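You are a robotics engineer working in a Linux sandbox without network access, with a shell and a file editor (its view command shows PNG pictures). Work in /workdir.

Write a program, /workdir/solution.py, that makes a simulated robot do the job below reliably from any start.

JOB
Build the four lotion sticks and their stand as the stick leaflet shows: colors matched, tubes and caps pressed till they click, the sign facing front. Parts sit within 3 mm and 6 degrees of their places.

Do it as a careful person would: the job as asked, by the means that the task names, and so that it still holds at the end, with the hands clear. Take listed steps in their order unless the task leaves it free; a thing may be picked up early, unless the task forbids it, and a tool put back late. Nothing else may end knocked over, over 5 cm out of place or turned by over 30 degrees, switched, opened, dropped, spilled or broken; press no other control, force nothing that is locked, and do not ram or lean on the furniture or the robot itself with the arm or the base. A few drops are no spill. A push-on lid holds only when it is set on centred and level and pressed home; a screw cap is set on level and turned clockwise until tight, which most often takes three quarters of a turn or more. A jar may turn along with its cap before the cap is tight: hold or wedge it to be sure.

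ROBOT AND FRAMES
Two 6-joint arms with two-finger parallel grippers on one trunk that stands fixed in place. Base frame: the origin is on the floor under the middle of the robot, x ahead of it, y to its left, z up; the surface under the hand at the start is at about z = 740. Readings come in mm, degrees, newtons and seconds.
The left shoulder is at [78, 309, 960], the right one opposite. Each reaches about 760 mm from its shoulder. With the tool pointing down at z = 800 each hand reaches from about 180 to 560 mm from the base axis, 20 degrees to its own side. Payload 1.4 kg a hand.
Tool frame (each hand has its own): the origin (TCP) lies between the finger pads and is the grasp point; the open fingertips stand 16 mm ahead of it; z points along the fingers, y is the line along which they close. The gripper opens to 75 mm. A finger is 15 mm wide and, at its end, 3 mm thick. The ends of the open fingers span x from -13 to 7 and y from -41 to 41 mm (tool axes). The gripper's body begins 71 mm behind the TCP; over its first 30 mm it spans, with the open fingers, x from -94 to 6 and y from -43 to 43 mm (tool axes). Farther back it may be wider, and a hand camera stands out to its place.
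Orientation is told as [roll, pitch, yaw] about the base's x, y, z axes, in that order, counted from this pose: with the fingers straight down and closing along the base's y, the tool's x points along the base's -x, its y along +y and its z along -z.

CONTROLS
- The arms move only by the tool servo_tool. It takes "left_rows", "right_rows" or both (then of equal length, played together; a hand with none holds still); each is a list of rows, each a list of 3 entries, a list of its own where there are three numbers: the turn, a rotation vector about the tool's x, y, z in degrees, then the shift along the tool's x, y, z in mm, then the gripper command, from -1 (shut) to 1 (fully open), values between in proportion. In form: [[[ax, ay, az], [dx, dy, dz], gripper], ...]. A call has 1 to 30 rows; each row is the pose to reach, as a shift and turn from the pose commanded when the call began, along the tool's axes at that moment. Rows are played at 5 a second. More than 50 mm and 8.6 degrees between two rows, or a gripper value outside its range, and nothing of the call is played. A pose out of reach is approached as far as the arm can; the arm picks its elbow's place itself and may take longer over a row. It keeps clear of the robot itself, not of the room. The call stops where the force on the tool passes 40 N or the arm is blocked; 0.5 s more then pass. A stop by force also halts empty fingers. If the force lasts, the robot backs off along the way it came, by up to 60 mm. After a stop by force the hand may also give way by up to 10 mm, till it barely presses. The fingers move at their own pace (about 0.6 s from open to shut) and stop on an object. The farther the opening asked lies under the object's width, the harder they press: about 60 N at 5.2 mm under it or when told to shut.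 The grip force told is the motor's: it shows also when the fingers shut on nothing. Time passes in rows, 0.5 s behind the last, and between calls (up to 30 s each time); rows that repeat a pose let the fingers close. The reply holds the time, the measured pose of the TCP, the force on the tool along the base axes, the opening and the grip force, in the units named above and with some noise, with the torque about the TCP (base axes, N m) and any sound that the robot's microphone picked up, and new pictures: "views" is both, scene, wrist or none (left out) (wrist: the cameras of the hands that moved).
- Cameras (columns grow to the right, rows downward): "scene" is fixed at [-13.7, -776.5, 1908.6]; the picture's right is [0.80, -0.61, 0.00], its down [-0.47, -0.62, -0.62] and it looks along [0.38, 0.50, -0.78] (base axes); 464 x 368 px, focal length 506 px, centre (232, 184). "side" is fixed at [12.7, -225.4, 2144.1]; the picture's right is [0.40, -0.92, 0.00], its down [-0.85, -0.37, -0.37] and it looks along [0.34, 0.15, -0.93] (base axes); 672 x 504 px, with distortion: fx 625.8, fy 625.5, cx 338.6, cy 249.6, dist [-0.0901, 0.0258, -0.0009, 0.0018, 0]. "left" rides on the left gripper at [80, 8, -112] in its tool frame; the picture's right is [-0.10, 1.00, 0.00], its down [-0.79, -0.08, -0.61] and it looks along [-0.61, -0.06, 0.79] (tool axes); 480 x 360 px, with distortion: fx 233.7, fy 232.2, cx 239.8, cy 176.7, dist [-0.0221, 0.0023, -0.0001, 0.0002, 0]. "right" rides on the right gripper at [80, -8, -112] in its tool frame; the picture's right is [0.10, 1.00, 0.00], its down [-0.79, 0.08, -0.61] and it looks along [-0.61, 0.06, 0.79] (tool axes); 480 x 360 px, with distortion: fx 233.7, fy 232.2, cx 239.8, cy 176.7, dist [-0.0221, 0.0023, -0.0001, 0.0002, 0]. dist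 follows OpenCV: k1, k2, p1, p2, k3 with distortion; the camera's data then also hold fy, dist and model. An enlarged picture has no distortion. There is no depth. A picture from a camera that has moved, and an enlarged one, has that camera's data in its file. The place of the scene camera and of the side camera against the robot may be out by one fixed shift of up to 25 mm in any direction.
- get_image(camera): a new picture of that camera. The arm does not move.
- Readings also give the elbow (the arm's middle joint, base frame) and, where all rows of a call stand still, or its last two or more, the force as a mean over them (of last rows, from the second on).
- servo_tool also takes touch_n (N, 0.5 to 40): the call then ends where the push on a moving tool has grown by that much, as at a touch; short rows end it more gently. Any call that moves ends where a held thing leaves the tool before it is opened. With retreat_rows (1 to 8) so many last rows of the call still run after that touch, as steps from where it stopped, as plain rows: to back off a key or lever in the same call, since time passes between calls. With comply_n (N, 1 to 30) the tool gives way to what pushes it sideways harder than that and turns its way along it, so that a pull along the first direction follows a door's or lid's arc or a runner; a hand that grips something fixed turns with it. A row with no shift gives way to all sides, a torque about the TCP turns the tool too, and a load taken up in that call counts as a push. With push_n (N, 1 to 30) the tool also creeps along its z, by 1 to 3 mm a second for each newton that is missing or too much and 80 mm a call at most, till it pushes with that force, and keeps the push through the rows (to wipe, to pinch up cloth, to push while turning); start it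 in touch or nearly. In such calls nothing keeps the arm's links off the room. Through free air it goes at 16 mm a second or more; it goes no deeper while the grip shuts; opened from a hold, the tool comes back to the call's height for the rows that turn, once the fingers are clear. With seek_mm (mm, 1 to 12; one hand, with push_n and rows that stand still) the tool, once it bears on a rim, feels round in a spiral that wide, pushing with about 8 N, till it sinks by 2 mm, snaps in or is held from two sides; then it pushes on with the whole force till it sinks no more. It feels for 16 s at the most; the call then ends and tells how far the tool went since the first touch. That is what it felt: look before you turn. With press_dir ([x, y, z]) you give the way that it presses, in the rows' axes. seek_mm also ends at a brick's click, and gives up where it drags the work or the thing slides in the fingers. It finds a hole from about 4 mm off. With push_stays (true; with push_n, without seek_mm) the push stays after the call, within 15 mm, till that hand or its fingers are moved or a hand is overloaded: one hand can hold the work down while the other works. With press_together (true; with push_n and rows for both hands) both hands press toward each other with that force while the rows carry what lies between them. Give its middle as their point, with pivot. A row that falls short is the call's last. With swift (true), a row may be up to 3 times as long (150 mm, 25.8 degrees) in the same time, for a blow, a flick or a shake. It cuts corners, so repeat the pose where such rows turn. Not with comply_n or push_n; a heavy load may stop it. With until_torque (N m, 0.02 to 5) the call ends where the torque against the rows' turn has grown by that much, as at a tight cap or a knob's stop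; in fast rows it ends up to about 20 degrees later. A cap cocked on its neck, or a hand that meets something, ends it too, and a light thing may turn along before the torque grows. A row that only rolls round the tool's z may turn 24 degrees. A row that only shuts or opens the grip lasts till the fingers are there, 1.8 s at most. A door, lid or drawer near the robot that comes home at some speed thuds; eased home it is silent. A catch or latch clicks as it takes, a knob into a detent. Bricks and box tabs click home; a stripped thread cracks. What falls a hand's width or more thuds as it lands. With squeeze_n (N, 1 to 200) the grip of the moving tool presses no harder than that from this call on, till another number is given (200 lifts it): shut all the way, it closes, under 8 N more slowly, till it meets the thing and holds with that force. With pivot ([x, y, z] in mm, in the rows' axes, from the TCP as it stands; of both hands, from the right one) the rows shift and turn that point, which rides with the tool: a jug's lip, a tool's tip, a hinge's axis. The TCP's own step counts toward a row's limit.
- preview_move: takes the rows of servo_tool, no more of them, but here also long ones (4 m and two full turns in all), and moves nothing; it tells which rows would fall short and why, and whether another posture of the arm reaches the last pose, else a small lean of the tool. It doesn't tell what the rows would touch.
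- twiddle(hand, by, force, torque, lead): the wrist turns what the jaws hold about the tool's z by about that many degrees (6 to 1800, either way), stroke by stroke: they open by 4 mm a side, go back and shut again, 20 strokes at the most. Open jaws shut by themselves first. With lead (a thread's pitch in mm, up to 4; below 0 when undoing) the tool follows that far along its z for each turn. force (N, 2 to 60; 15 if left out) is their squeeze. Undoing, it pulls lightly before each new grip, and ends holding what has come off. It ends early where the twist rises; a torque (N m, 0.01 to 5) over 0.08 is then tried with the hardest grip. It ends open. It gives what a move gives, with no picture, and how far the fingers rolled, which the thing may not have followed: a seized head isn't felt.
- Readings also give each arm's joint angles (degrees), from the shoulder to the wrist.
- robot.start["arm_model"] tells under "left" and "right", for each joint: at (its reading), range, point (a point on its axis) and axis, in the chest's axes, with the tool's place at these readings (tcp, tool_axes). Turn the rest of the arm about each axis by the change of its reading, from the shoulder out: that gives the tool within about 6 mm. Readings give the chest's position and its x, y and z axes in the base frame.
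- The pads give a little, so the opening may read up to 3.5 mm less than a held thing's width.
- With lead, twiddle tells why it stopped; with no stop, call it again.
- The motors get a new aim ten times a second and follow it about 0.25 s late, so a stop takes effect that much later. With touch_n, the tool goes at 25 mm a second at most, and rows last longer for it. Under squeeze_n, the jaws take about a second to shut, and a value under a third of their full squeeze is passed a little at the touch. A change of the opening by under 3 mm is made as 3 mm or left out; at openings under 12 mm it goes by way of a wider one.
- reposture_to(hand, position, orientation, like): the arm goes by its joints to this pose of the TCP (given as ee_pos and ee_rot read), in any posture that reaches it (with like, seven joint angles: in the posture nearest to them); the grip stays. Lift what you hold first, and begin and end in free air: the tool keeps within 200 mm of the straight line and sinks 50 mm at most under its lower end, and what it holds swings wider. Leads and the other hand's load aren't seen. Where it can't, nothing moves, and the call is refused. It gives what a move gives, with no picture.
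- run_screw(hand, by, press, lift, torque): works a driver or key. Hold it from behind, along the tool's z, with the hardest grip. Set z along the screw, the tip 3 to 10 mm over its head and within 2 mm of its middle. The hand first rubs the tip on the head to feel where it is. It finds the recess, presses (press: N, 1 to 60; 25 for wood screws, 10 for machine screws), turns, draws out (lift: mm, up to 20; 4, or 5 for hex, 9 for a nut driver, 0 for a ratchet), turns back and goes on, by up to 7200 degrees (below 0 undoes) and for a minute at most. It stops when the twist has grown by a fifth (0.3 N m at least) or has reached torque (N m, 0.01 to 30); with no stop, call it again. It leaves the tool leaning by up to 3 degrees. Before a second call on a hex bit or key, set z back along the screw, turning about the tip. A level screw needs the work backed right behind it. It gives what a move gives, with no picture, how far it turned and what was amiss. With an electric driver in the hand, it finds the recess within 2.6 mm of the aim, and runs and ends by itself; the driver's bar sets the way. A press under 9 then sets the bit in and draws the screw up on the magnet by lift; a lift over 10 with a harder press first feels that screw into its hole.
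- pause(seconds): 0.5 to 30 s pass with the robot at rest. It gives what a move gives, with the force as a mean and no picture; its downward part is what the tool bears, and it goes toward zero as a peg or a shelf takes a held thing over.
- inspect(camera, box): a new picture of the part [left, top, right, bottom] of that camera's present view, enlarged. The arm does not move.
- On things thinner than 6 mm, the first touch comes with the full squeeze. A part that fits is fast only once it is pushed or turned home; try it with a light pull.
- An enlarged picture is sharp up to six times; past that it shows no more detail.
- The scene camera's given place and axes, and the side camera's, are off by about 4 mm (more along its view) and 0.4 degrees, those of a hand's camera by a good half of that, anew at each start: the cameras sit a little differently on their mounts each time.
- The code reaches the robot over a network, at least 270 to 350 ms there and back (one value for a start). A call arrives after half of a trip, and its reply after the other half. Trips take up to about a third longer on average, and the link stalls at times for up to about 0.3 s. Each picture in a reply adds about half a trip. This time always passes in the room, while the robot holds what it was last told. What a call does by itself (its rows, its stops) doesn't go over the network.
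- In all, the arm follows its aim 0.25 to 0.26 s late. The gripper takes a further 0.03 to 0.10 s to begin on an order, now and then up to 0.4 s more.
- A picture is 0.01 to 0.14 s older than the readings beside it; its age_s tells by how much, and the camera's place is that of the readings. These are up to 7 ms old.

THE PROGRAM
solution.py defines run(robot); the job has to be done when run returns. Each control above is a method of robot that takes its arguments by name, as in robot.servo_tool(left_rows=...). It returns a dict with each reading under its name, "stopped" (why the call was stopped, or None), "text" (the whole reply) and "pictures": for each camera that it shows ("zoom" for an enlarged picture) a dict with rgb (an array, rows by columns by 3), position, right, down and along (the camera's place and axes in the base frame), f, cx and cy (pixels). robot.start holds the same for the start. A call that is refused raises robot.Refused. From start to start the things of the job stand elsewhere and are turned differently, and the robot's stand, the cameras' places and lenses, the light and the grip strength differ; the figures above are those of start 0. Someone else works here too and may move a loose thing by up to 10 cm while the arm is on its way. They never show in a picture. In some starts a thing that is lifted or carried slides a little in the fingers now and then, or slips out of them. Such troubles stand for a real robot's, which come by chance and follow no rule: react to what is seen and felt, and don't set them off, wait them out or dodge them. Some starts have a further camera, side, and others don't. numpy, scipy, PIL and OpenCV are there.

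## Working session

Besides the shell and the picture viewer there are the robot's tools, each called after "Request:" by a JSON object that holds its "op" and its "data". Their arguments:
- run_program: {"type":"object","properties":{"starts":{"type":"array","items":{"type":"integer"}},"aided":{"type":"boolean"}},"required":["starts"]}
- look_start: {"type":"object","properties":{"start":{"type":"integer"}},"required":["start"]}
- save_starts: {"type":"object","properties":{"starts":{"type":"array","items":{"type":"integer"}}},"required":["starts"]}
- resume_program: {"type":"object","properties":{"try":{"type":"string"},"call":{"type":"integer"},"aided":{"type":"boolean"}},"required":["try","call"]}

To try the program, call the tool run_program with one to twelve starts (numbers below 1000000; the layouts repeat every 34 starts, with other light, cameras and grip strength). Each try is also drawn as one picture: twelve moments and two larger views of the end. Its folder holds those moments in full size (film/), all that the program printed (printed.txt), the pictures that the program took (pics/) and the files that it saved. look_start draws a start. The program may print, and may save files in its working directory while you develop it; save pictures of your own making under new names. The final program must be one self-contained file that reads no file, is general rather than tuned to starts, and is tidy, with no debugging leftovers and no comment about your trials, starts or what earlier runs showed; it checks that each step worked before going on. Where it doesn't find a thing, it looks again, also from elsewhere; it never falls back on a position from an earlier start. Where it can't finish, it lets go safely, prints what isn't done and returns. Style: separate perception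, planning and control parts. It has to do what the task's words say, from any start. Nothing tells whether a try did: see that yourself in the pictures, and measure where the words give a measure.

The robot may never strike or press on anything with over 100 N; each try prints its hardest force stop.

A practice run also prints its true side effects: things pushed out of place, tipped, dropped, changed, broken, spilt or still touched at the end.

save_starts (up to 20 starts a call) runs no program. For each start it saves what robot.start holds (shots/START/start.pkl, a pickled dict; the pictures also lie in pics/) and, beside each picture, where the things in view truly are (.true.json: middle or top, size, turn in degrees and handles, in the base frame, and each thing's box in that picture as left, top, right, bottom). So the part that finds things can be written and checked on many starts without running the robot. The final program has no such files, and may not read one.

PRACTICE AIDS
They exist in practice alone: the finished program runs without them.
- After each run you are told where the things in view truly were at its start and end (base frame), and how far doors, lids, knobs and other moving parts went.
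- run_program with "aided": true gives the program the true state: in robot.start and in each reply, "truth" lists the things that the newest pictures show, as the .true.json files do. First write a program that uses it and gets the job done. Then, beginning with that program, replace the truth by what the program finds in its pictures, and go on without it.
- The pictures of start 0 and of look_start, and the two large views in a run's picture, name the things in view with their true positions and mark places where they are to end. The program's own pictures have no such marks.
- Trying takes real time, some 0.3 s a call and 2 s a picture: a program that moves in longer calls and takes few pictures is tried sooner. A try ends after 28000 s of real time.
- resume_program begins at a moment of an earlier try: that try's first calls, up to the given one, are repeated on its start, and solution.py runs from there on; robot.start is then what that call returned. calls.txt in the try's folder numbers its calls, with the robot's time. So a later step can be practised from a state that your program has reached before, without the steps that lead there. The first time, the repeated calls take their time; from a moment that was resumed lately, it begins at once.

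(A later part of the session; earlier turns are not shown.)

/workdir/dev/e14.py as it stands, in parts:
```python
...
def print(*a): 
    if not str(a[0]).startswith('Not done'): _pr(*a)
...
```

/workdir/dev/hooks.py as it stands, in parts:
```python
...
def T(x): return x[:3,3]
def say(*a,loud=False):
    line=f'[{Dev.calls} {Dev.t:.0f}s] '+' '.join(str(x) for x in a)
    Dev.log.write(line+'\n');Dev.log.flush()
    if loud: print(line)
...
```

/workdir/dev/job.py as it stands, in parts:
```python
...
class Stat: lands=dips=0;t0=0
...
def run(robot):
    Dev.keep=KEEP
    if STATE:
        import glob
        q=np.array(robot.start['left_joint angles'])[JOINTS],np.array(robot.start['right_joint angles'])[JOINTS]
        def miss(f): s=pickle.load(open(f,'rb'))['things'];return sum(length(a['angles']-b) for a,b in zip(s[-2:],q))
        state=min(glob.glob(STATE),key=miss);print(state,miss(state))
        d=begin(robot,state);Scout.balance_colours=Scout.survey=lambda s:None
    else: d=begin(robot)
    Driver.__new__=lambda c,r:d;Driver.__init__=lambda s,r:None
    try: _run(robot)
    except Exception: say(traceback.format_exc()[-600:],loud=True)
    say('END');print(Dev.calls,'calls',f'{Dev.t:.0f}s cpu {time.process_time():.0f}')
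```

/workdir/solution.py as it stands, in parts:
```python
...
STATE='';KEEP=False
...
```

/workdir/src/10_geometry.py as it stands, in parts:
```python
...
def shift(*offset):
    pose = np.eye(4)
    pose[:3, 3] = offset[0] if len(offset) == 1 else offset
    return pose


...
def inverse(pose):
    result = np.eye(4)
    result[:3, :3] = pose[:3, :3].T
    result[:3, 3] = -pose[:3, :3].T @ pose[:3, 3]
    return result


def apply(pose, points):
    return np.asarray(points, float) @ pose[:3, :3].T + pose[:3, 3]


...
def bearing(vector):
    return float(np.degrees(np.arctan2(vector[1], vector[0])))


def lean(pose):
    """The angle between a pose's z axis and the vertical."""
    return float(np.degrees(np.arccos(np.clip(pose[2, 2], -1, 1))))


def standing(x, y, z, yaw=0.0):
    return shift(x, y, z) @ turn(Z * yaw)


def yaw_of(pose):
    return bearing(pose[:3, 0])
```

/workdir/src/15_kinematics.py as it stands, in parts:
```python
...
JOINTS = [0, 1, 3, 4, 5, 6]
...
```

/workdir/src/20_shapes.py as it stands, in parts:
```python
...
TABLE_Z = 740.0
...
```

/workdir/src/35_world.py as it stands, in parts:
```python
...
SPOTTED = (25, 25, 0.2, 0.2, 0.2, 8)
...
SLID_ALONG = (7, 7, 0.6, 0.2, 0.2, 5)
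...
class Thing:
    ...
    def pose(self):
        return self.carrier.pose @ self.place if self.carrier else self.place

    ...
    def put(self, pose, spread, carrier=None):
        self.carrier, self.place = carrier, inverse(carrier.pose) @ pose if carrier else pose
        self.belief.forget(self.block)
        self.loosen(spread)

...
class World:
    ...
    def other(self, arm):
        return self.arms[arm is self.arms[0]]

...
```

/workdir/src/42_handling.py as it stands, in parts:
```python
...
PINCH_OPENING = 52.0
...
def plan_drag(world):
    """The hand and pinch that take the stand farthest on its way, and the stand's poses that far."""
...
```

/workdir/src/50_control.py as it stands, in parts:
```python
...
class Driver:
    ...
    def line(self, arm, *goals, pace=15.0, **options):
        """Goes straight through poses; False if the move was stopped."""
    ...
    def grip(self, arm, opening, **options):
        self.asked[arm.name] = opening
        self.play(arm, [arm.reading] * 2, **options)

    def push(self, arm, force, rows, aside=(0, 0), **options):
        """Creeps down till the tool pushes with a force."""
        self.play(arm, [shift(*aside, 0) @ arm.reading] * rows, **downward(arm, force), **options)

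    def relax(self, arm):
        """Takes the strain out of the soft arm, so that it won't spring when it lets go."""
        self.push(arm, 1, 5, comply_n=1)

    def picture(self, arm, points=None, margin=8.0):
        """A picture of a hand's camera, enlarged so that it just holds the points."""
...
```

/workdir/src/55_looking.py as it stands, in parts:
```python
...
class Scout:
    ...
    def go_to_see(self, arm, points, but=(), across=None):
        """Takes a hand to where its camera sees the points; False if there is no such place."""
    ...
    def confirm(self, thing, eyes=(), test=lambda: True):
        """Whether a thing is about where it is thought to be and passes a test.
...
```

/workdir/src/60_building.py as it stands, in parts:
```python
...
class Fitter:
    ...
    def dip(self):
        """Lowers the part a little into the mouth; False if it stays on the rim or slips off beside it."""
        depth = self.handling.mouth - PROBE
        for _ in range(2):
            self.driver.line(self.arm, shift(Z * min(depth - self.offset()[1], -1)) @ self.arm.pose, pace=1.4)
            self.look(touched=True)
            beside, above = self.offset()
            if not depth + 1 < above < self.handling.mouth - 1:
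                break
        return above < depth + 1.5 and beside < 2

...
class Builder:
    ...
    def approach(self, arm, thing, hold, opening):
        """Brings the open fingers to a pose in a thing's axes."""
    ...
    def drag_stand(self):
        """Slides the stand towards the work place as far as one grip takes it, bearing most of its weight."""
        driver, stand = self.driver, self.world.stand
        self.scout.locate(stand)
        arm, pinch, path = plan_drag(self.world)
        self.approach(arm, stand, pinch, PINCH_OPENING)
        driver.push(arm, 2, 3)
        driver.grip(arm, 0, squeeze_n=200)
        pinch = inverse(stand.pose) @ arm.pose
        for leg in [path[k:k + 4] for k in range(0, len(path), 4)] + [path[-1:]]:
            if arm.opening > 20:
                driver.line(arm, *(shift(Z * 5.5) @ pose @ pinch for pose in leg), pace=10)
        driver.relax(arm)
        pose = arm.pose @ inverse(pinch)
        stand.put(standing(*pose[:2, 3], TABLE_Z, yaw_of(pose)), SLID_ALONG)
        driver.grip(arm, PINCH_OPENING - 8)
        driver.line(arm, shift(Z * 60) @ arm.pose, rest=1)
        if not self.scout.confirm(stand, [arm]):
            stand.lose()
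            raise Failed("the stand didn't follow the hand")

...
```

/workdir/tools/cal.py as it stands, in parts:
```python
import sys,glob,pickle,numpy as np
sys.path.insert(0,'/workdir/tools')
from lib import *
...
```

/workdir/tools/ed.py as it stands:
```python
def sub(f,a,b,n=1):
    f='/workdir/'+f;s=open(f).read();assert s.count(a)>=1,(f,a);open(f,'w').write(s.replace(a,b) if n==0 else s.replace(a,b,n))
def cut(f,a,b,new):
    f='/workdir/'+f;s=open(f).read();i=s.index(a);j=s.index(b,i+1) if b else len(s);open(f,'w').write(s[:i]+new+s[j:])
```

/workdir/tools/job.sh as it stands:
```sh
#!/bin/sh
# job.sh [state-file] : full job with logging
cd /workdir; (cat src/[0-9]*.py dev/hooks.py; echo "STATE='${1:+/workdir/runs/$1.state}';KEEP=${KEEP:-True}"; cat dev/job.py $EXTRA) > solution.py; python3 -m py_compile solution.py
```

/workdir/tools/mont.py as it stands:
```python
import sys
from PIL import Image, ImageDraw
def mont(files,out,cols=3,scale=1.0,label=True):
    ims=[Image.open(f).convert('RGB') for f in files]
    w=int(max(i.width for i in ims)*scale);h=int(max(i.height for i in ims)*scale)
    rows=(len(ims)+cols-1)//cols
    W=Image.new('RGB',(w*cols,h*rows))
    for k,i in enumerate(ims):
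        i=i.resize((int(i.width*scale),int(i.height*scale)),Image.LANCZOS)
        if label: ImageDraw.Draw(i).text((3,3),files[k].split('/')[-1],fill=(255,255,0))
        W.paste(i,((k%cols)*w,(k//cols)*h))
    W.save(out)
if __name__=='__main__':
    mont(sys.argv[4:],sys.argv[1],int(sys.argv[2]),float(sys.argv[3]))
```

View /workdir/runs/052_start84/film.png

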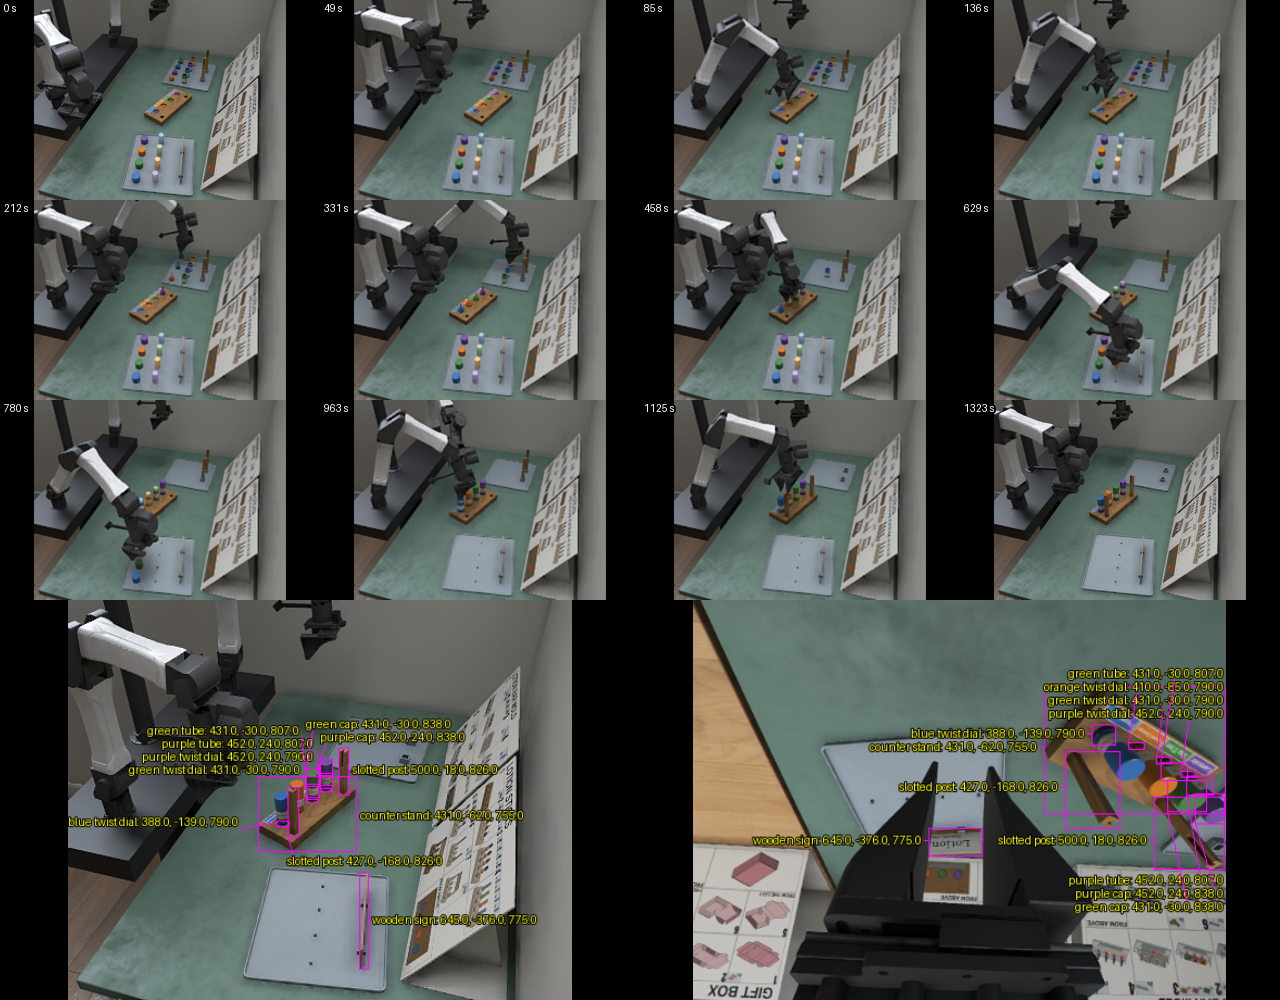

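```bash
cd /workdir && awk '/SAVED survey/{f=1} /===== purple dial/{f=0} f' runs/052_start84/dev.txt | grep "  fit" | cut -c1-150 | awk '!s[$1]++'; awk '/SAVED survey/{f=1} /===== purple dial/{f=0} f' runs/052_start84/dev.txt | grep -v "  fit" | cut -c1-150 | tail -n +41; ls runs/052_start84/pics | head -70 | tail -30 | tr '\n' ' '
```

```text
[55 63s]   fit84 Sta:0.99 oDia:0.00 (2) seen 0.60 [ 1.2  4.7 -0.7  0.2  0.1  0.2] [ 0.1 -0.3  0.1 -0.  -0.   0. ]
[57 65s]   fit86 Sta:0.99 gTub:0.63 oDia:0.00 (3) seen 0.63 [ 0.6 -0.2  0.1  0.1  0.  -0. ] [-0.1 -0.   0.1  0.  -0.  -0. ]
[67 80s]   fit88 Sta:0.97 oDia:0.85 gTub:0.00 pDia:0.52 (4) seen 0.62 [-6.8  0.8 -1.3  0.   0.1 -0.1] [13.6 -2.8  0.1 -0.1  0.  -2.3]
[70 83s]   fit90 Sta:0.98 (1) seen 0.59 [-0.6  0.6  0.3  0.1  0.   0. ] [-0.1 -0.3  0.  -0.  -0.  -0. ]
[72 85s]   fit91 Sta:0.98 oDia:0.41 gTub:0.00 (3) seen 0.64 [ 0.3  0.3  0.3  0.1  0.  -0. ] [-0.1 -0.   0.1  0.  -0.  -0. ]
[81 98s]   fit93 Sta:0.97 oDia:0.84 gTub:0.00 pDia:0.44 (4) seen 0.60 [-6.3  0.2 -0.8  0.   0.1 -0.2] [18.8 -2.   0.1 -0.1 -0.  -1.3]
[84 101s]   fit95 Sta:0.98 (1) seen 0.60 [-0.4  0.5  0.3  0.  -0.   0. ] [ 0.  -0.1 -0.   0.   0.  -0. ]
[86 103s]   fit96 Sta:0.98 oDia:0.00 gTub:0.00 (3) seen 0.59 [ 0.6 -0.6  0.   0.  -0.  -0.2] [-0.   0.1 -0.1 -0.   0.   0. ]
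[94 115s]   fit98 Sta:0.97 oDia:0.84 gTub:0.56 pDia:0.43 (4) seen 0.58 [ 0.1 -0.3 -0.8 -0.  -0.   0. ] [ 0.3  0.3  0.1 -0.1 -0.   0.1]
[97 118s]   fit100 Sta:0.98 (1) seen 0.59 [-0.3  1.2  0.   0.1  0.1  0.3] [ 0.1 -0.5  0.3  0.  -0.   0. ]
[99 120s]   fit101 Sta:0.98 oDia:0.51 gTub:0.00 (3) seen 0.64 [ 0.3  0.2  0.2  0.1 -0.   0. ] [-0.1 -0.1  0.1  0.  -0.  -0. ]
[108 133s]   fit103 Sta:0.98 oDia:0.82 gTub:0.00 pDia:0.41 (4) seen 0.58 [-4.6 -0.2 -0.7  0.   0.1 -0.2] [20.9 -0.9  0.  -0.1 -0.  -1.3]
[111 136s]   fit105 Sta:0.98 (1) seen 0.60 [-0.6  0.9  0.4  0.  -0.   0.1] [-0.1 -0.3  0.1  0.   0.  -0.1]
[113 138s]   fit106 Sta:0.98 oDia:0.00 gTub:0.00 (3) seen 0.63 [ 0.   0.1  0.2 -0.1 -0.  -0.1] [ 0.  0. -0.  0.  0.  0.]
[123 151s]   fit108 Sta:0.97 oDia:0.84 gTub:0.00 pDia:0.47 (5) seen 0.60 [-3.9  0.2 -0.8  0.   0.1 -0.1] [19.8 -2.   0.1 -0.   0.  -1.4]
[101 123s]   R n=1 [ 0.1  2.2 -5.3] err [-0.4 -0.  -0.7] at [366.9 -80.2 780.4] F [-3.2 -3.2  1.2] w 52.4 0.0 
[102 124s]   R n=3 [0. 0. 0.] push_n=2 err [-0.1 -0.3 -1.7] at [366.8 -80.5 778.7] F [0.9 0.1 1.2] w 52.4 0.1 
[103 126s]   R n=2 [0. 0. 0.] squeeze_n=200 err [ 1.4  2.6 -1.2] at [368.2 -77.9 777.6] F [3.  1.9 0.5] w 26.6 52.1 
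[104 127s]   R n=7 [-61.5   2.7   4.8] err [36.6 -2.5 -1.4] at [343.  -77.4 781.2] F [ 0.2  0.7 -2.1] w 0.0 40.0 stopped in row 3 (right hand): the he
[105 129s]   R n=5 [0. 0. 0.] push_n=1 comply_n=1 err [-0.6 -0.7 -1. ] at [342.4 -78.1 780.1] F [ 0.1 -0.5  0.8] w 0.0 40.0 
[106 131s]   R n=2 [0. 0. 0.] err [ 0.5  0.3 -0.9] at [342.9 -77.8 779.2] F [-1.8 -2.3  0.9] w 44.2 0.0 
[107 133s]   R n=5 [-0.2 -0.2 59.6] err [ 0.   0.4 -1.8] at [343.  -77.6 837.5] F [ 0.8  0.4 -1.7] w 44.2 0.1 
[108 133s] DRAGGED [412.2 -65.8 740. ] -112
[108 133s] SAVED stand after call 108
[110 136s]   R n=2 [ 19.3 -10.9 -11.7] err [-1.7 -1.4  1.3] at [356.7 -90.7 826.4] F [-4.2 -3.1  0.9] w 52.1 0.1 
[112 138s]   R n=3 [  4.2   4.8 -24. ] err [1.4 0.2 1.2] at [361.5 -84.9 803.9] F [ 0.4 -0.2  1.7] w 52.1 0.1 
[114 140s]   R n=2 [ -0.4   3.1 -17. ] err [ 1.1 -0.6 -0.1] at [362.4 -82.6 786.9] F [ 0.4 -0.9  0.8] w 52.1 0.2 
[115 141s]   R n=1 [-0.6  1.8 -5.7] err [-0.8  0.7 -0.9] at [360.9 -80.1 780.2] F [-4.  -2.9  2.1] w 52.1 0.0 
[116 142s]   R n=1 [ 0.8 -0.6  0.9] err [-0.7  0.3 -1.2] at [361.  -80.4 779.9] F [ 2.6  2.7 -0.8] w 52.1 0.0 
[117 143s]   R n=3 [0. 0. 0.] push_n=2 err [ 0.   0.2 -1.2] at [361.  -80.2 778.7] F [0.9 0.5 0.5] w 52.1 0.1 
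[118 145s]   R n=2 [0. 0. 0.] squeeze_n=200 err [ 1.8  2.6 -0.7] at [362.8 -77.7 778.2] F [3.3 2.  0. ] w 26.6 51.7 
[119 146s]   R n=6 [-55.9   3.6   5. ] err [34.3 -2.7 -0.6] at [341.  -76.5 782.6] F [ 0.9  0.1 -1.5] w 0.0 39.0 stopped in row 3 (right hand): the he
[120 148s]   R n=5 [0. 0. 0.] push_n=1 comply_n=1 err [-0.9 -0.4 -1.5] at [340.1 -76.9 781.1] F [0.9 0.3 0.5] w 0.0 39.5 
[121 150s]   R n=2 [0. 0. 0.] err [1.3 0.8 0.1] at [341.4 -76.1 781.2] F [-2.3 -2.8  1.1] w 44.2 0.0 
[122 151s]   R n=5 [-0.2 -0.2 59.7] err [-0.1  0.3 -2.2] at [341.4 -76.  839.1] F [ 2.8  1.4 -0.8] w 44.2 0.1 
[123 151s] DRAGGED [408.5 -66.6 740.1] -112
[123 151s] SAVED stand after call 123
029_zoom.json 029_zoom.png 030_zoom.json 030_zoom.png 031_zoom.json 031_zoom.png 032_zoom.json 032_zoom.png 038_right.json 038_right.png 042_right.json 042_right.png 043_zoom.json 043_zoom.png 044_zoom.json 044_zoom.png 045_zoom.json 045_zoom.png 047_zoom.json 047_zoom.png 048_zoom.json 048_zoom.png 049_zoom.json 049_zoom.png 050_zoom.json 050_zoom.png 051_zoom.json 051_zoom.png 052_zoom.json 052_zoom.png 
```

```bash
cd /workdir && for f in runs/04[5-9]_*/dev.txt runs/05*/dev.txt; do awk -v f=$f '/SAVED survey/{s=1} /===== purple dial/{s=0} s&&/push_n=2 /{match($0,/at \[[^]]*\]/);a=substr($0,RSTART,RLENGTH);n=split(a,x," ");z=x[n]} s&&/squeeze_n=200/{match($0,/ w [0-9.]+ [0-9.]+/);w=substr($0,RSTART,RLENGTH)} s&&/left the tool/{l=" SLIP"} s&&/DRAGGED/{printf "%s:%s%s%s | ", substr(f,6,11),z,w,l;l=""}' $f; done | sed 's/_start/ /g' | fold -w 220
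```

```text
047 35:779.1] w 27.0 59.7 | 047 39:781.1] w 27.7 54.8 | 047 41:] w 26.7 58.3 | 047 44:] w 27.2 48.7 | 047 52:780.2] w 28.1 59.0 | 047 52:780.4] w 27.7 60.3 | 047 53:779.7] w 26.9 50.7 | 049 68:777.7] w 26.9 59.2 | 049 69
:778.2] w 26.9 59.9 | 049 70:778.6] w 27.1 53.2 | 049 71:781.5] w 27.5 49.5 | 049 72:777.8] w 26.9 58.8 | 049 73:777.1] w 26.6 56.6 | 050 74:780.7] w 25.9 60.0 | 050 75:782.7] w 27.6 57.2 | 050 76:782.1] w 27.4 51.0 | 05
0 77:779.7] w 27.5 51.9 | 050 78:779.3] w 26.7 51.4 | 050 79:778.2] w 26.9 55.9 | 051 76:782.3] w 27.0 52.1 | 051 77:779.1] w 27.5 51.0 | 051 78:779.4] w 27.1 50.5 | 051 79:779.7] w 26.9 55.7 | 051 80:780.2] w 27.8 50.9 
| 051 81:779.7] w 27.5 56.5 SLIP | 051 81:780.1] w 27.8 55.3 | 052 82:778.7] w 26.8 53.1 | 052 83:] w 27.6 52.8 | 052 84:778.7] w 26.6 52.1 SLIP | 052 84:778.8] w 26.6 51.7 SLIP | 052 84:779.3] w 0.0 32.0 | 052 84:778.7]
 w 26.6 52.1 SLIP | 052 84:778.7] w 26.6 51.7 SLIP | 052 85:778.9] w 27.1 54.5 SLIP | 052 85:778.7] w 27.3 55.0 | 052 86:779.5] w 27.0 59.6 | 052 86:779.6] w 27.7 60.0 | 052 87:779.2] w 26.9 50.9 | 
```

```bash
cd /workdir && cat > dev/x_drag.py <<'EOF'
def _build(self):
    d,w=self.driver,self.world;stand=w.stand
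    def snap(tag,arm):
        tips=apply(arm.pose,[(x,y,z) for x in(-15,15) for y in(-35,35) for z in(0,22)])
        for a in w.arms:
            v=d.picture(a,tips,5);cv2.imwrite(f'{tag}_{a.name}.png',v.rgb[...,::-1].astype(np.uint8))
    for k in range(3):
        arm,pinch,path=plan_drag(w);say('pinch',T(pinch),180-lean(pinch),bearing(-pinch[:3,0]),loud=True)
        self.approach(arm,stand,pinch,PINCH_OPENING)
        o=w.other(arm);tips=apply(arm.pose,[(x,y,16) for x in(-5,5) for y in(-30,30)])
        self.scout.go_to_see(o,tips+Z*8,[stand],arm.pose[:3,1])
        d.push(arm,2,3);snap(f'{k}a',arm)
        d.grip(arm,0,squeeze_n=200);snap(f'{k}b',arm)
        pinch=inverse(stand.pose)@arm.pose
        for j,leg in enumerate([path[i:i+2] for i in range(0,6,2)]):
            if arm.opening>20:
                d.line(arm,*(shift(Z*5.5)@pose@pinch for pose in leg),pace=10);snap(f'{k}c{j}',arm)
        d.relax(arm);pose=arm.pose@inverse(pinch)
        stand.put(standing(*pose[:2,3],TABLE_Z,yaw_of(pose)),(25,25,.6,.2,.2,8))
        d.grip(arm,PINCH_OPENING-8);d.line(arm,shift(Z*60)@arm.pose,rest=1);self.scout.confirm(stand,[arm])
Builder.build=_build;Builder.finish=lambda s:None
EOF
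sed -i 's/^        import glob$/        import glob/' dev/job.py
python3 - <<'EOF'
import sys; sys.path.insert(0,'/workdir/tools')
from ed import *
sub('dev/job.py',"state=min(glob.glob(STATE),key=miss);print(state,miss(state))","state=min(glob.glob(STATE),key=miss) if '*' in STATE else STATE")
sub('dev/job.py',"        q=np.array(robot.start['left_joint angles'])[JOINTS],np.array(robot.start['right_joint angles'])[JOINTS]\n","        q='*' in STATE and (np.array(robot.start['left_joint angles'])[JOINTS],np.array(robot.start['right_joint angles'])[JOINTS])\n")
EOF
EXTRA=dev/x_drag.py KEEP=False tools/job.sh 052_start84/survey
```

```text
(no output)
```

Request:
{"op": "resume_program", "data": {"try": "052_start84", "call": 52}}

```text
start 84: the program ran to its end; ended at 145 s after 68 calls; force stops 0; side effects: none; picture: runs/053_start84/film.png
truly, at the start (base frame, mm): counter stand middle [504.0, -47.0, 755.0], turned -112.0 degrees; purple twist dial middle [459.0, 260.0, 772.0], turned -92.0 degrees; purple balm refill middle [568.0, -490.0, 774.0], turned -80.0 degrees; green twist dial middle [465.0, 392.0, 772.0], turned -92.0 degrees; green balm refill middle [546.0, -359.0, 774.0], turned -80.0 degrees; orange twist dial middle [457.0, 194.0, 772.0], turned -92.0 degrees; orange balm refill middle [557.0, -425.0, 774.0], turned -80.0 degrees; blue twist dial middle [462.0, 326.0, 772.0], turned -92.0 degrees; blue balm refill middle [535.0, -294.0, 774.0], turned -80.0 degrees; slotted post middle [633.0, 336.0, 820.0], turned -92.0 degrees; slotted post middle [629.0, 236.0, 820.0], turned -92.0 degrees; wooden sign middle [645.0, -376.0, 775.0], turned -80.0 degrees; purple tube middle [537.0, 323.0, 771.0], turned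 -92.0 degrees; purple cap middle [461.0, -307.0, 760.0], turned -80.0 degrees; green tube middle [532.0, 191.0, 771.0], turned -92.0 degrees; green cap middle [483.0, -437.0, 760.0], turned -80.0 degrees
truly, at the end (base frame, mm): counter stand middle [502.0, -52.0, 755.0], turned -111.0 degrees; purple twist dial middle [459.0, 260.0, 772.0], turned -92.0 degrees; purple balm refill middle [568.0, -490.0, 774.0], turned -80.0 degrees; green twist dial middle [465.0, 392.0, 772.0], turned -92.0 degrees; green balm refill middle [546.0, -359.0, 774.0], turned -80.0 degrees; orange twist dial middle [457.0, 194.0, 772.0], turned -92.0 degrees; orange balm refill middle [557.0, -425.0, 774.0], turned -80.0 degrees; blue twist dial middle [462.0, 326.0, 772.0], turned -92.0 degrees; blue balm refill middle [535.0, -294.0, 774.0], turned -80.0 degrees; slotted post middle [633.0, 336.0, 820.0], turned -92.0 degrees; slotted post middle [629.0, 236.0, 820.0], turned -92.0 degrees; wooden sign middle [645.0, -376.0, 775.0], turned -80.0 degrees; purple tube middle [537.0, 323.0, 771.0], turned -92.0 degrees; purple cap middle [461.0, -307.0, 760.0], turned -80.0 degrees; green tube middle [532.0, 191.0, 771.0], turned -92.0 degrees; green cap middle [483.0, -437.0, 760.0], turned -80.0 degrees
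[52 0s] pinch [ 32.3 -41.4  41. ] 11.999999999999972 180.0
[74 86s] pinch [ 32.3 -41.4  41. ] 11.999999999999972 180.0
[98 116s] pinch [ 32.3 -41.4  41. ] 11.999999999999972 180.0
Not done: purple dial, green dial, orange dial, blue dial, purple tube, green tube, orange tube, blue tube, purple refill, green refill, orange refill, blue refill, purple cap, green cap, orange cap, blue cap, first post, second post, sign
120 calls 144s cpu 7
```

```bash
cd /workdir/runs/053_start84 && ls *.png | tr '\n' ' '; grep -A1 "push_n=2" dev.txt | cut -c1-150; grep "squeeze_n=200" dev.txt | cut -c1-150; python3 ../../tools/mont.py /tmp/m.png 2 1.3 0a_left.png 0a_right.png 0b_left.png 0b_right.png
```

```text
0a_left.png 0a_right.png 0b_left.png 0b_right.png 0c0_left.png 0c0_right.png 1a_left.png 1a_right.png 1b_left.png 1b_right.png 1c0_left.png 1c0_right.png 2a_left.png 2a_right.png 2b_left.png 2b_right.png film.png [62 74s]   R n=3 [0. 0. 0.] push_n=2 err [-0.5  0.7 -4.1] at [451.5 -67.2 777. ] F [1.  0.5 0.7] w 52.1 0.1 
[65 76s]   R n=2 [0. 0. 0.] squeeze_n=200 err [1.1 2.5 1. ] at [452.6 -64.7 778. ] F [-2.4 -0.8  2.1] w 26.6 51.7 
--
[86 104s]   R n=3 [0. 0. 0.] push_n=2 err [-0.1 -0.2 -2.5] at [450.  -70.1 777.9] F [1.4 0.3 0.7] w 52.1 0.0 
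[89 107s]   R n=2 [0. 0. 0.] squeeze_n=200 err [ 2.5  1.4 -0.6] at [452.5 -68.7 777.4] F [-1.5 -0.7  0.9] w 26.6 51.8 
--
[111 135s]   R n=3 [0. 0. 0.] push_n=2 err [ 0.5  0.4 -1. ] at [448.9 -72.7 779. ] F [ 0.  -0.1  2.2] w 52.4 0.1 
[114 138s]   R n=2 [0. 0. 0.] squeeze_n=200 err [-0.1 -0.1 -0.2] at [448.8 -72.7 778.8] F [ 0.6 -0.5  0.4] w 0.0 36.4 
[65 76s]   R n=2 [0. 0. 0.] squeeze_n=200 err [1.1 2.5 1. ] at [452.6 -64.7 778. ] F [-2.4 -0.8  2.1] w 26.6 51.7 
[89 107s]   R n=2 [0. 0. 0.] squeeze_n=200 err [ 2.5  1.4 -0.6] at [452.5 -68.7 777.4] F [-1.5 -0.7  0.9] w 26.6 51.8 
[114 138s]   R n=2 [0. 0. 0.] squeeze_n=200 err [-0.1 -0.1 -0.2] at [448.8 -72.7 778.8] F [ 0.6 -0.5  0.4] w 0.0 36.4 
```

View /tmp/m.png

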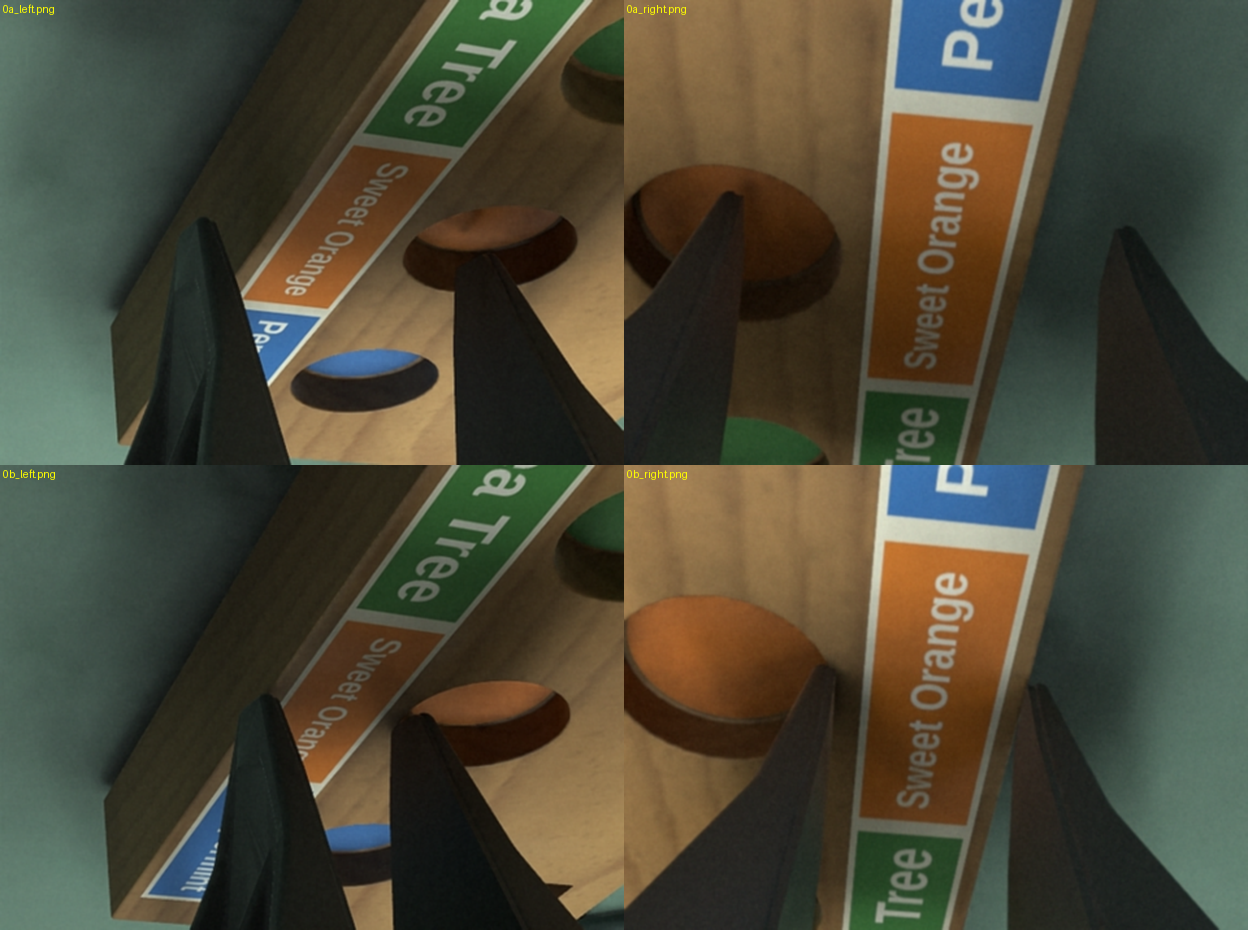

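```bash
cd /workdir && python3 - <<'EOF'
import sys; sys.path.insert(0,'/workdir/tools')
from ed import *
sub('src/60_building.py','''        driver.push(arm, 2, 3)
''','''        driver.push(arm, 5, 9)
''')
sub('src/60_building.py','''yaw_of(pose)), SLID_ALONG)''','''yaw_of(pose)), SLID_ALONG if arm.opening > 20 else SPOTTED)''')
sub('dev/x_drag.py','d.push(arm,2,3)','d.push(arm,5,9)')
sub('dev/x_drag.py','range(3):','range(2):')
EOF
EXTRA=dev/x_drag.py KEEP=False tools/job.sh 052_start84/survey
```

```text
(no output)
```

Request:
{"op": "resume_program", "data": {"try": "052_start84", "call": 52}}

```text
start 84: the program ran to its end; ended at 130 s after 60 calls; force stops 0; side effects: none; picture: runs/054_start84/film.png
truly, at the start (base frame, mm): counter stand middle [504.0, -47.0, 755.0], turned -112.0 degrees; purple twist dial middle [459.0, 260.0, 772.0], turned -92.0 degrees; purple balm refill middle [568.0, -490.0, 774.0], turned -80.0 degrees; green twist dial middle [465.0, 392.0, 772.0], turned -92.0 degrees; green balm refill middle [546.0, -359.0, 774.0], turned -80.0 degrees; orange twist dial middle [457.0, 194.0, 772.0], turned -92.0 degrees; orange balm refill middle [557.0, -425.0, 774.0], turned -80.0 degrees; blue twist dial middle [462.0, 326.0, 772.0], turned -92.0 degrees; blue balm refill middle [535.0, -294.0, 774.0], turned -80.0 degrees; slotted post middle [633.0, 336.0, 820.0], turned -92.0 degrees; slotted post middle [629.0, 236.0, 820.0], turned -92.0 degrees; wooden sign middle [645.0, -376.0, 775.0], turned -80.0 degrees; purple tube middle [537.0, 323.0, 771.0], turned -92.0 degrees; purple cap middle [461.0, -307.0, 760.0], turned -80.0 degrees; green tube middle [532.0, 191.0, 771.0], turned -92.0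 degrees; green cap middle [483.0, -437.0, 760.0], turned -80.0 degrees
truly, at the end (base frame, mm): counter stand middle [308.0, -30.0, 755.0], turned -98.0 degrees; purple twist dial middle [459.0, 260.0, 772.0], turned -92.0 degrees; purple balm refill middle [568.0, -490.0, 774.0], turned -80.0 degrees; green twist dial middle [465.0, 392.0, 772.0], turned -92.0 degrees; green balm refill middle [546.0, -359.0, 774.0], turned -80.0 degrees; orange twist dial middle [457.0, 194.0, 772.0], turned -92.0 degrees; orange balm refill middle [557.0, -425.0, 774.0], turned -80.0 degrees; blue twist dial middle [462.0, 326.0, 772.0], turned -92.0 degrees; blue balm refill middle [535.0, -294.0, 774.0], turned -80.0 degrees; slotted post middle [633.0, 336.0, 820.0], turned -92.0 degrees; slotted post middle [629.0, 236.0, 820.0], turned -92.0 degrees; wooden sign middle [645.0, -376.0, 775.0], turned -80.0 degrees; purple tube middle [537.0, 323.0, 771.0], turned -92.0 degrees; purple cap middle [461.0, -307.0, 760.0], turned -80.0 degrees; green tube middle [532.0, 191.0, 771.0], turned -92.0 degrees; green cap middle [483.0, -437.0, 760.0], turned -80.0 degrees
[52 0s] pinch [ 32.3 -41.4  41. ] 11.999999999999972 180.0
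[82 93s] pinch [ 32.3 -41.4  41. ] 11.999999999999972 180.0
Not done: purple dial, green dial, orange dial, blue dial, purple tube, green tube, orange tube, blue tube, purple refill, green refill, orange refill, blue refill, purple cap, green cap, orange cap, blue cap, first post, second post, sign
112 calls 129s cpu 5
```

```bash
cd /workdir/runs/054_start84 && grep -B1 -A5 "push_n=5" dev.txt | grep -v "  fit" | cut -c1-150; python3 ../../tools/mont.py /tmp/m.png 3 0.9 0a_left.png 0b_left.png 0c0_left.png
```

```text
[63 74s]   L n=15 [ 147.6 -242.1  -88.1] err [-1.6 -1.2  2.9] at [436.7 114.3 911.8] F [-0.8  1.5  0.5] w 75.0 0.0 
[64 77s]   R n=9 [0. 0. 0.] push_n=5 err [ -1.1  -1.2 -10.7] at [451.  -68.8 770.2] F [3.2 1.4 7.5] w 51.8 0.1 
[67 80s]   R n=2 [0. 0. 0.] squeeze_n=200 err [2.5 3.  0. ] at [453.5 -65.9 770.4] F [-0.9  1.3  7.5] w 27.7 52.4 
[70 82s]   R n=3 [-27.4  -9.    5. ] err [ 9.2  3.9 -4.2] at [435.6 -70.9 771.9] F [ 7.6  2.9 -3.1] w 27.4 51.9 
[73 84s]   R n=4 [-39.2  -4.1   3.8] err [-9.2 -7.2 -0.9] at [387.2 -81.7 774.5] F [ 5.8  3.4 -5.3] w 27.2 52.1 
[76 87s]   R n=3 [-20.6   6.7   0.5] err [-8.3 -4.3  0.4] at [358.1 -78.9 775.9] F [ 4.2  2.6 -6.8] w 27.2 52.3 
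[79 90s]   R n=5 [0. 0. 0.] push_n=1 comply_n=1 err [ 0.  -0.1 -0.8] at [358.1 -79.  775.1] F [ 1.5 -0.2 -4.7] w 27.2 52.3 
--
[93 110s]   L n=14 [  33.9 -257.7  -85.7] err [0.5 1.5 0.5] at [325.4  98.7 910.3] F [1.3 0.4 0.9] w 75.0 0.0 
[94 112s]   R n=9 [0. 0. 0.] push_n=5 err [  0.   -0.9 -11.4] at [357.2 -84.4 770.2] F [-2.7 -2.4  6.6] w 52.1 0.2 
[97 115s]   R n=2 [0. 0. 0.] squeeze_n=200 err [ 2.2  2.6 -0.3] at [359.4 -81.8 769.9] F [-3.5 -0.4  8.4] w 27.7 51.7 
[100 118s]   R n=4 [-33.5  -1.4   5. ] err [ 5.2  0.4 -3.3] at [330.6 -82.5 772.2] F [ 4.8  3.8 -2.9] w 27.4 50.2 
[103 120s]   R n=4 [-34.5   4.    2.9] err [-7.4 -6.  -0.5] at [288.  -83.9 774.6] F [ 3.7  1.8 -5.1] w 27.2 48.8 
[106 123s]   R n=4 [-19.8  27.8   0.4] err [-5.2 -3.1 -0.7] at [261.6 -58.5 774.5] F [ 1.6  1.7 -7.2] w 27.2 48.8 
[109 126s]   R n=5 [0. 0. 0.] push_n=1 comply_n=1 err [-0.1  0.  -0.5] at [261.5 -58.5 774. ] F [ 0.4  0.3 -4.4] w 27.2 48.7 
```

View /tmp/m.png

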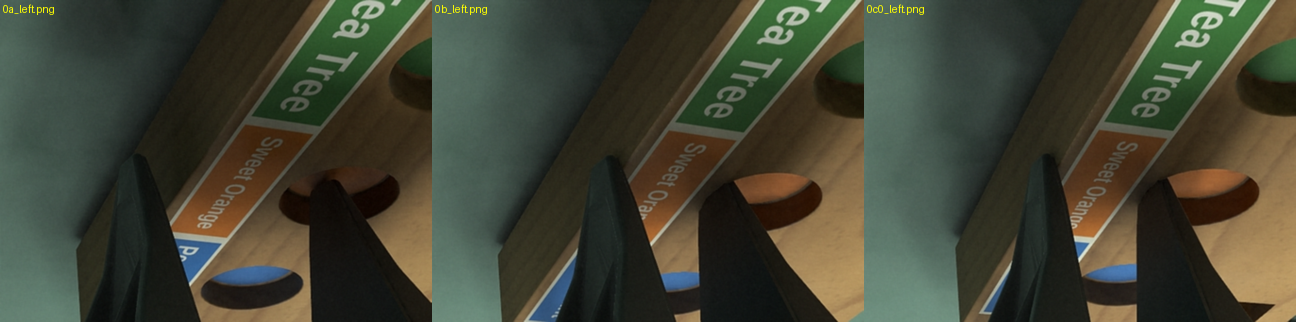

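```bash
cd /workdir && for f in runs/*/dev.txt; do n=$(grep -c "PLACED True" $f); t=$(grep "TROUBLE" $f | grep -i "isn't in the fingers\|badly" | head -2 | sed 's/.*TROUBLE the //; s/\[.place.,//; s/.g., //g' | cut -c1-110 | tr '\n' ';'); [ -n "$t" ] && echo "${f:5:12} placed $n: $t"; done; echo; ls -d runs/0[3-5]* | wc -l
```

```text
023_start1/d placed 11: fingers took the blue refill badly ['place', 'take'];fingers took the blue refill badly ['place', 'take'];
023_start7/d placed 8: fingers took the purple refill badly ['place', 'take'];fingers took the purple refill badly ['place', 'take'];
024_start0/d placed 18: fingers took the sign badly ['place', 'take'];
026_start0/d placed 18: sign isn't in the fingers  'assemble', 'take', 'line', 'follow', 'play', 'call', 'call'];
026_start8/d placed 18: sign isn't in the fingers  'assemble', 'take', 'line', 'follow', 'play', 'call', 'call'];
038_start46/ placed 19: purple refill isn't in the fingers  'assemble', 'take', 'line', 'follow', 'play', 'call', 'call'];
038_start49/ placed 17: second post isn't in the fingers  'assemble', 'take', 'line', 'follow', 'play', 'call', 'call'];

82
```

```bash
cd /workdir && KEEP=False tools/job.sh
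```

```text
(no output)
```

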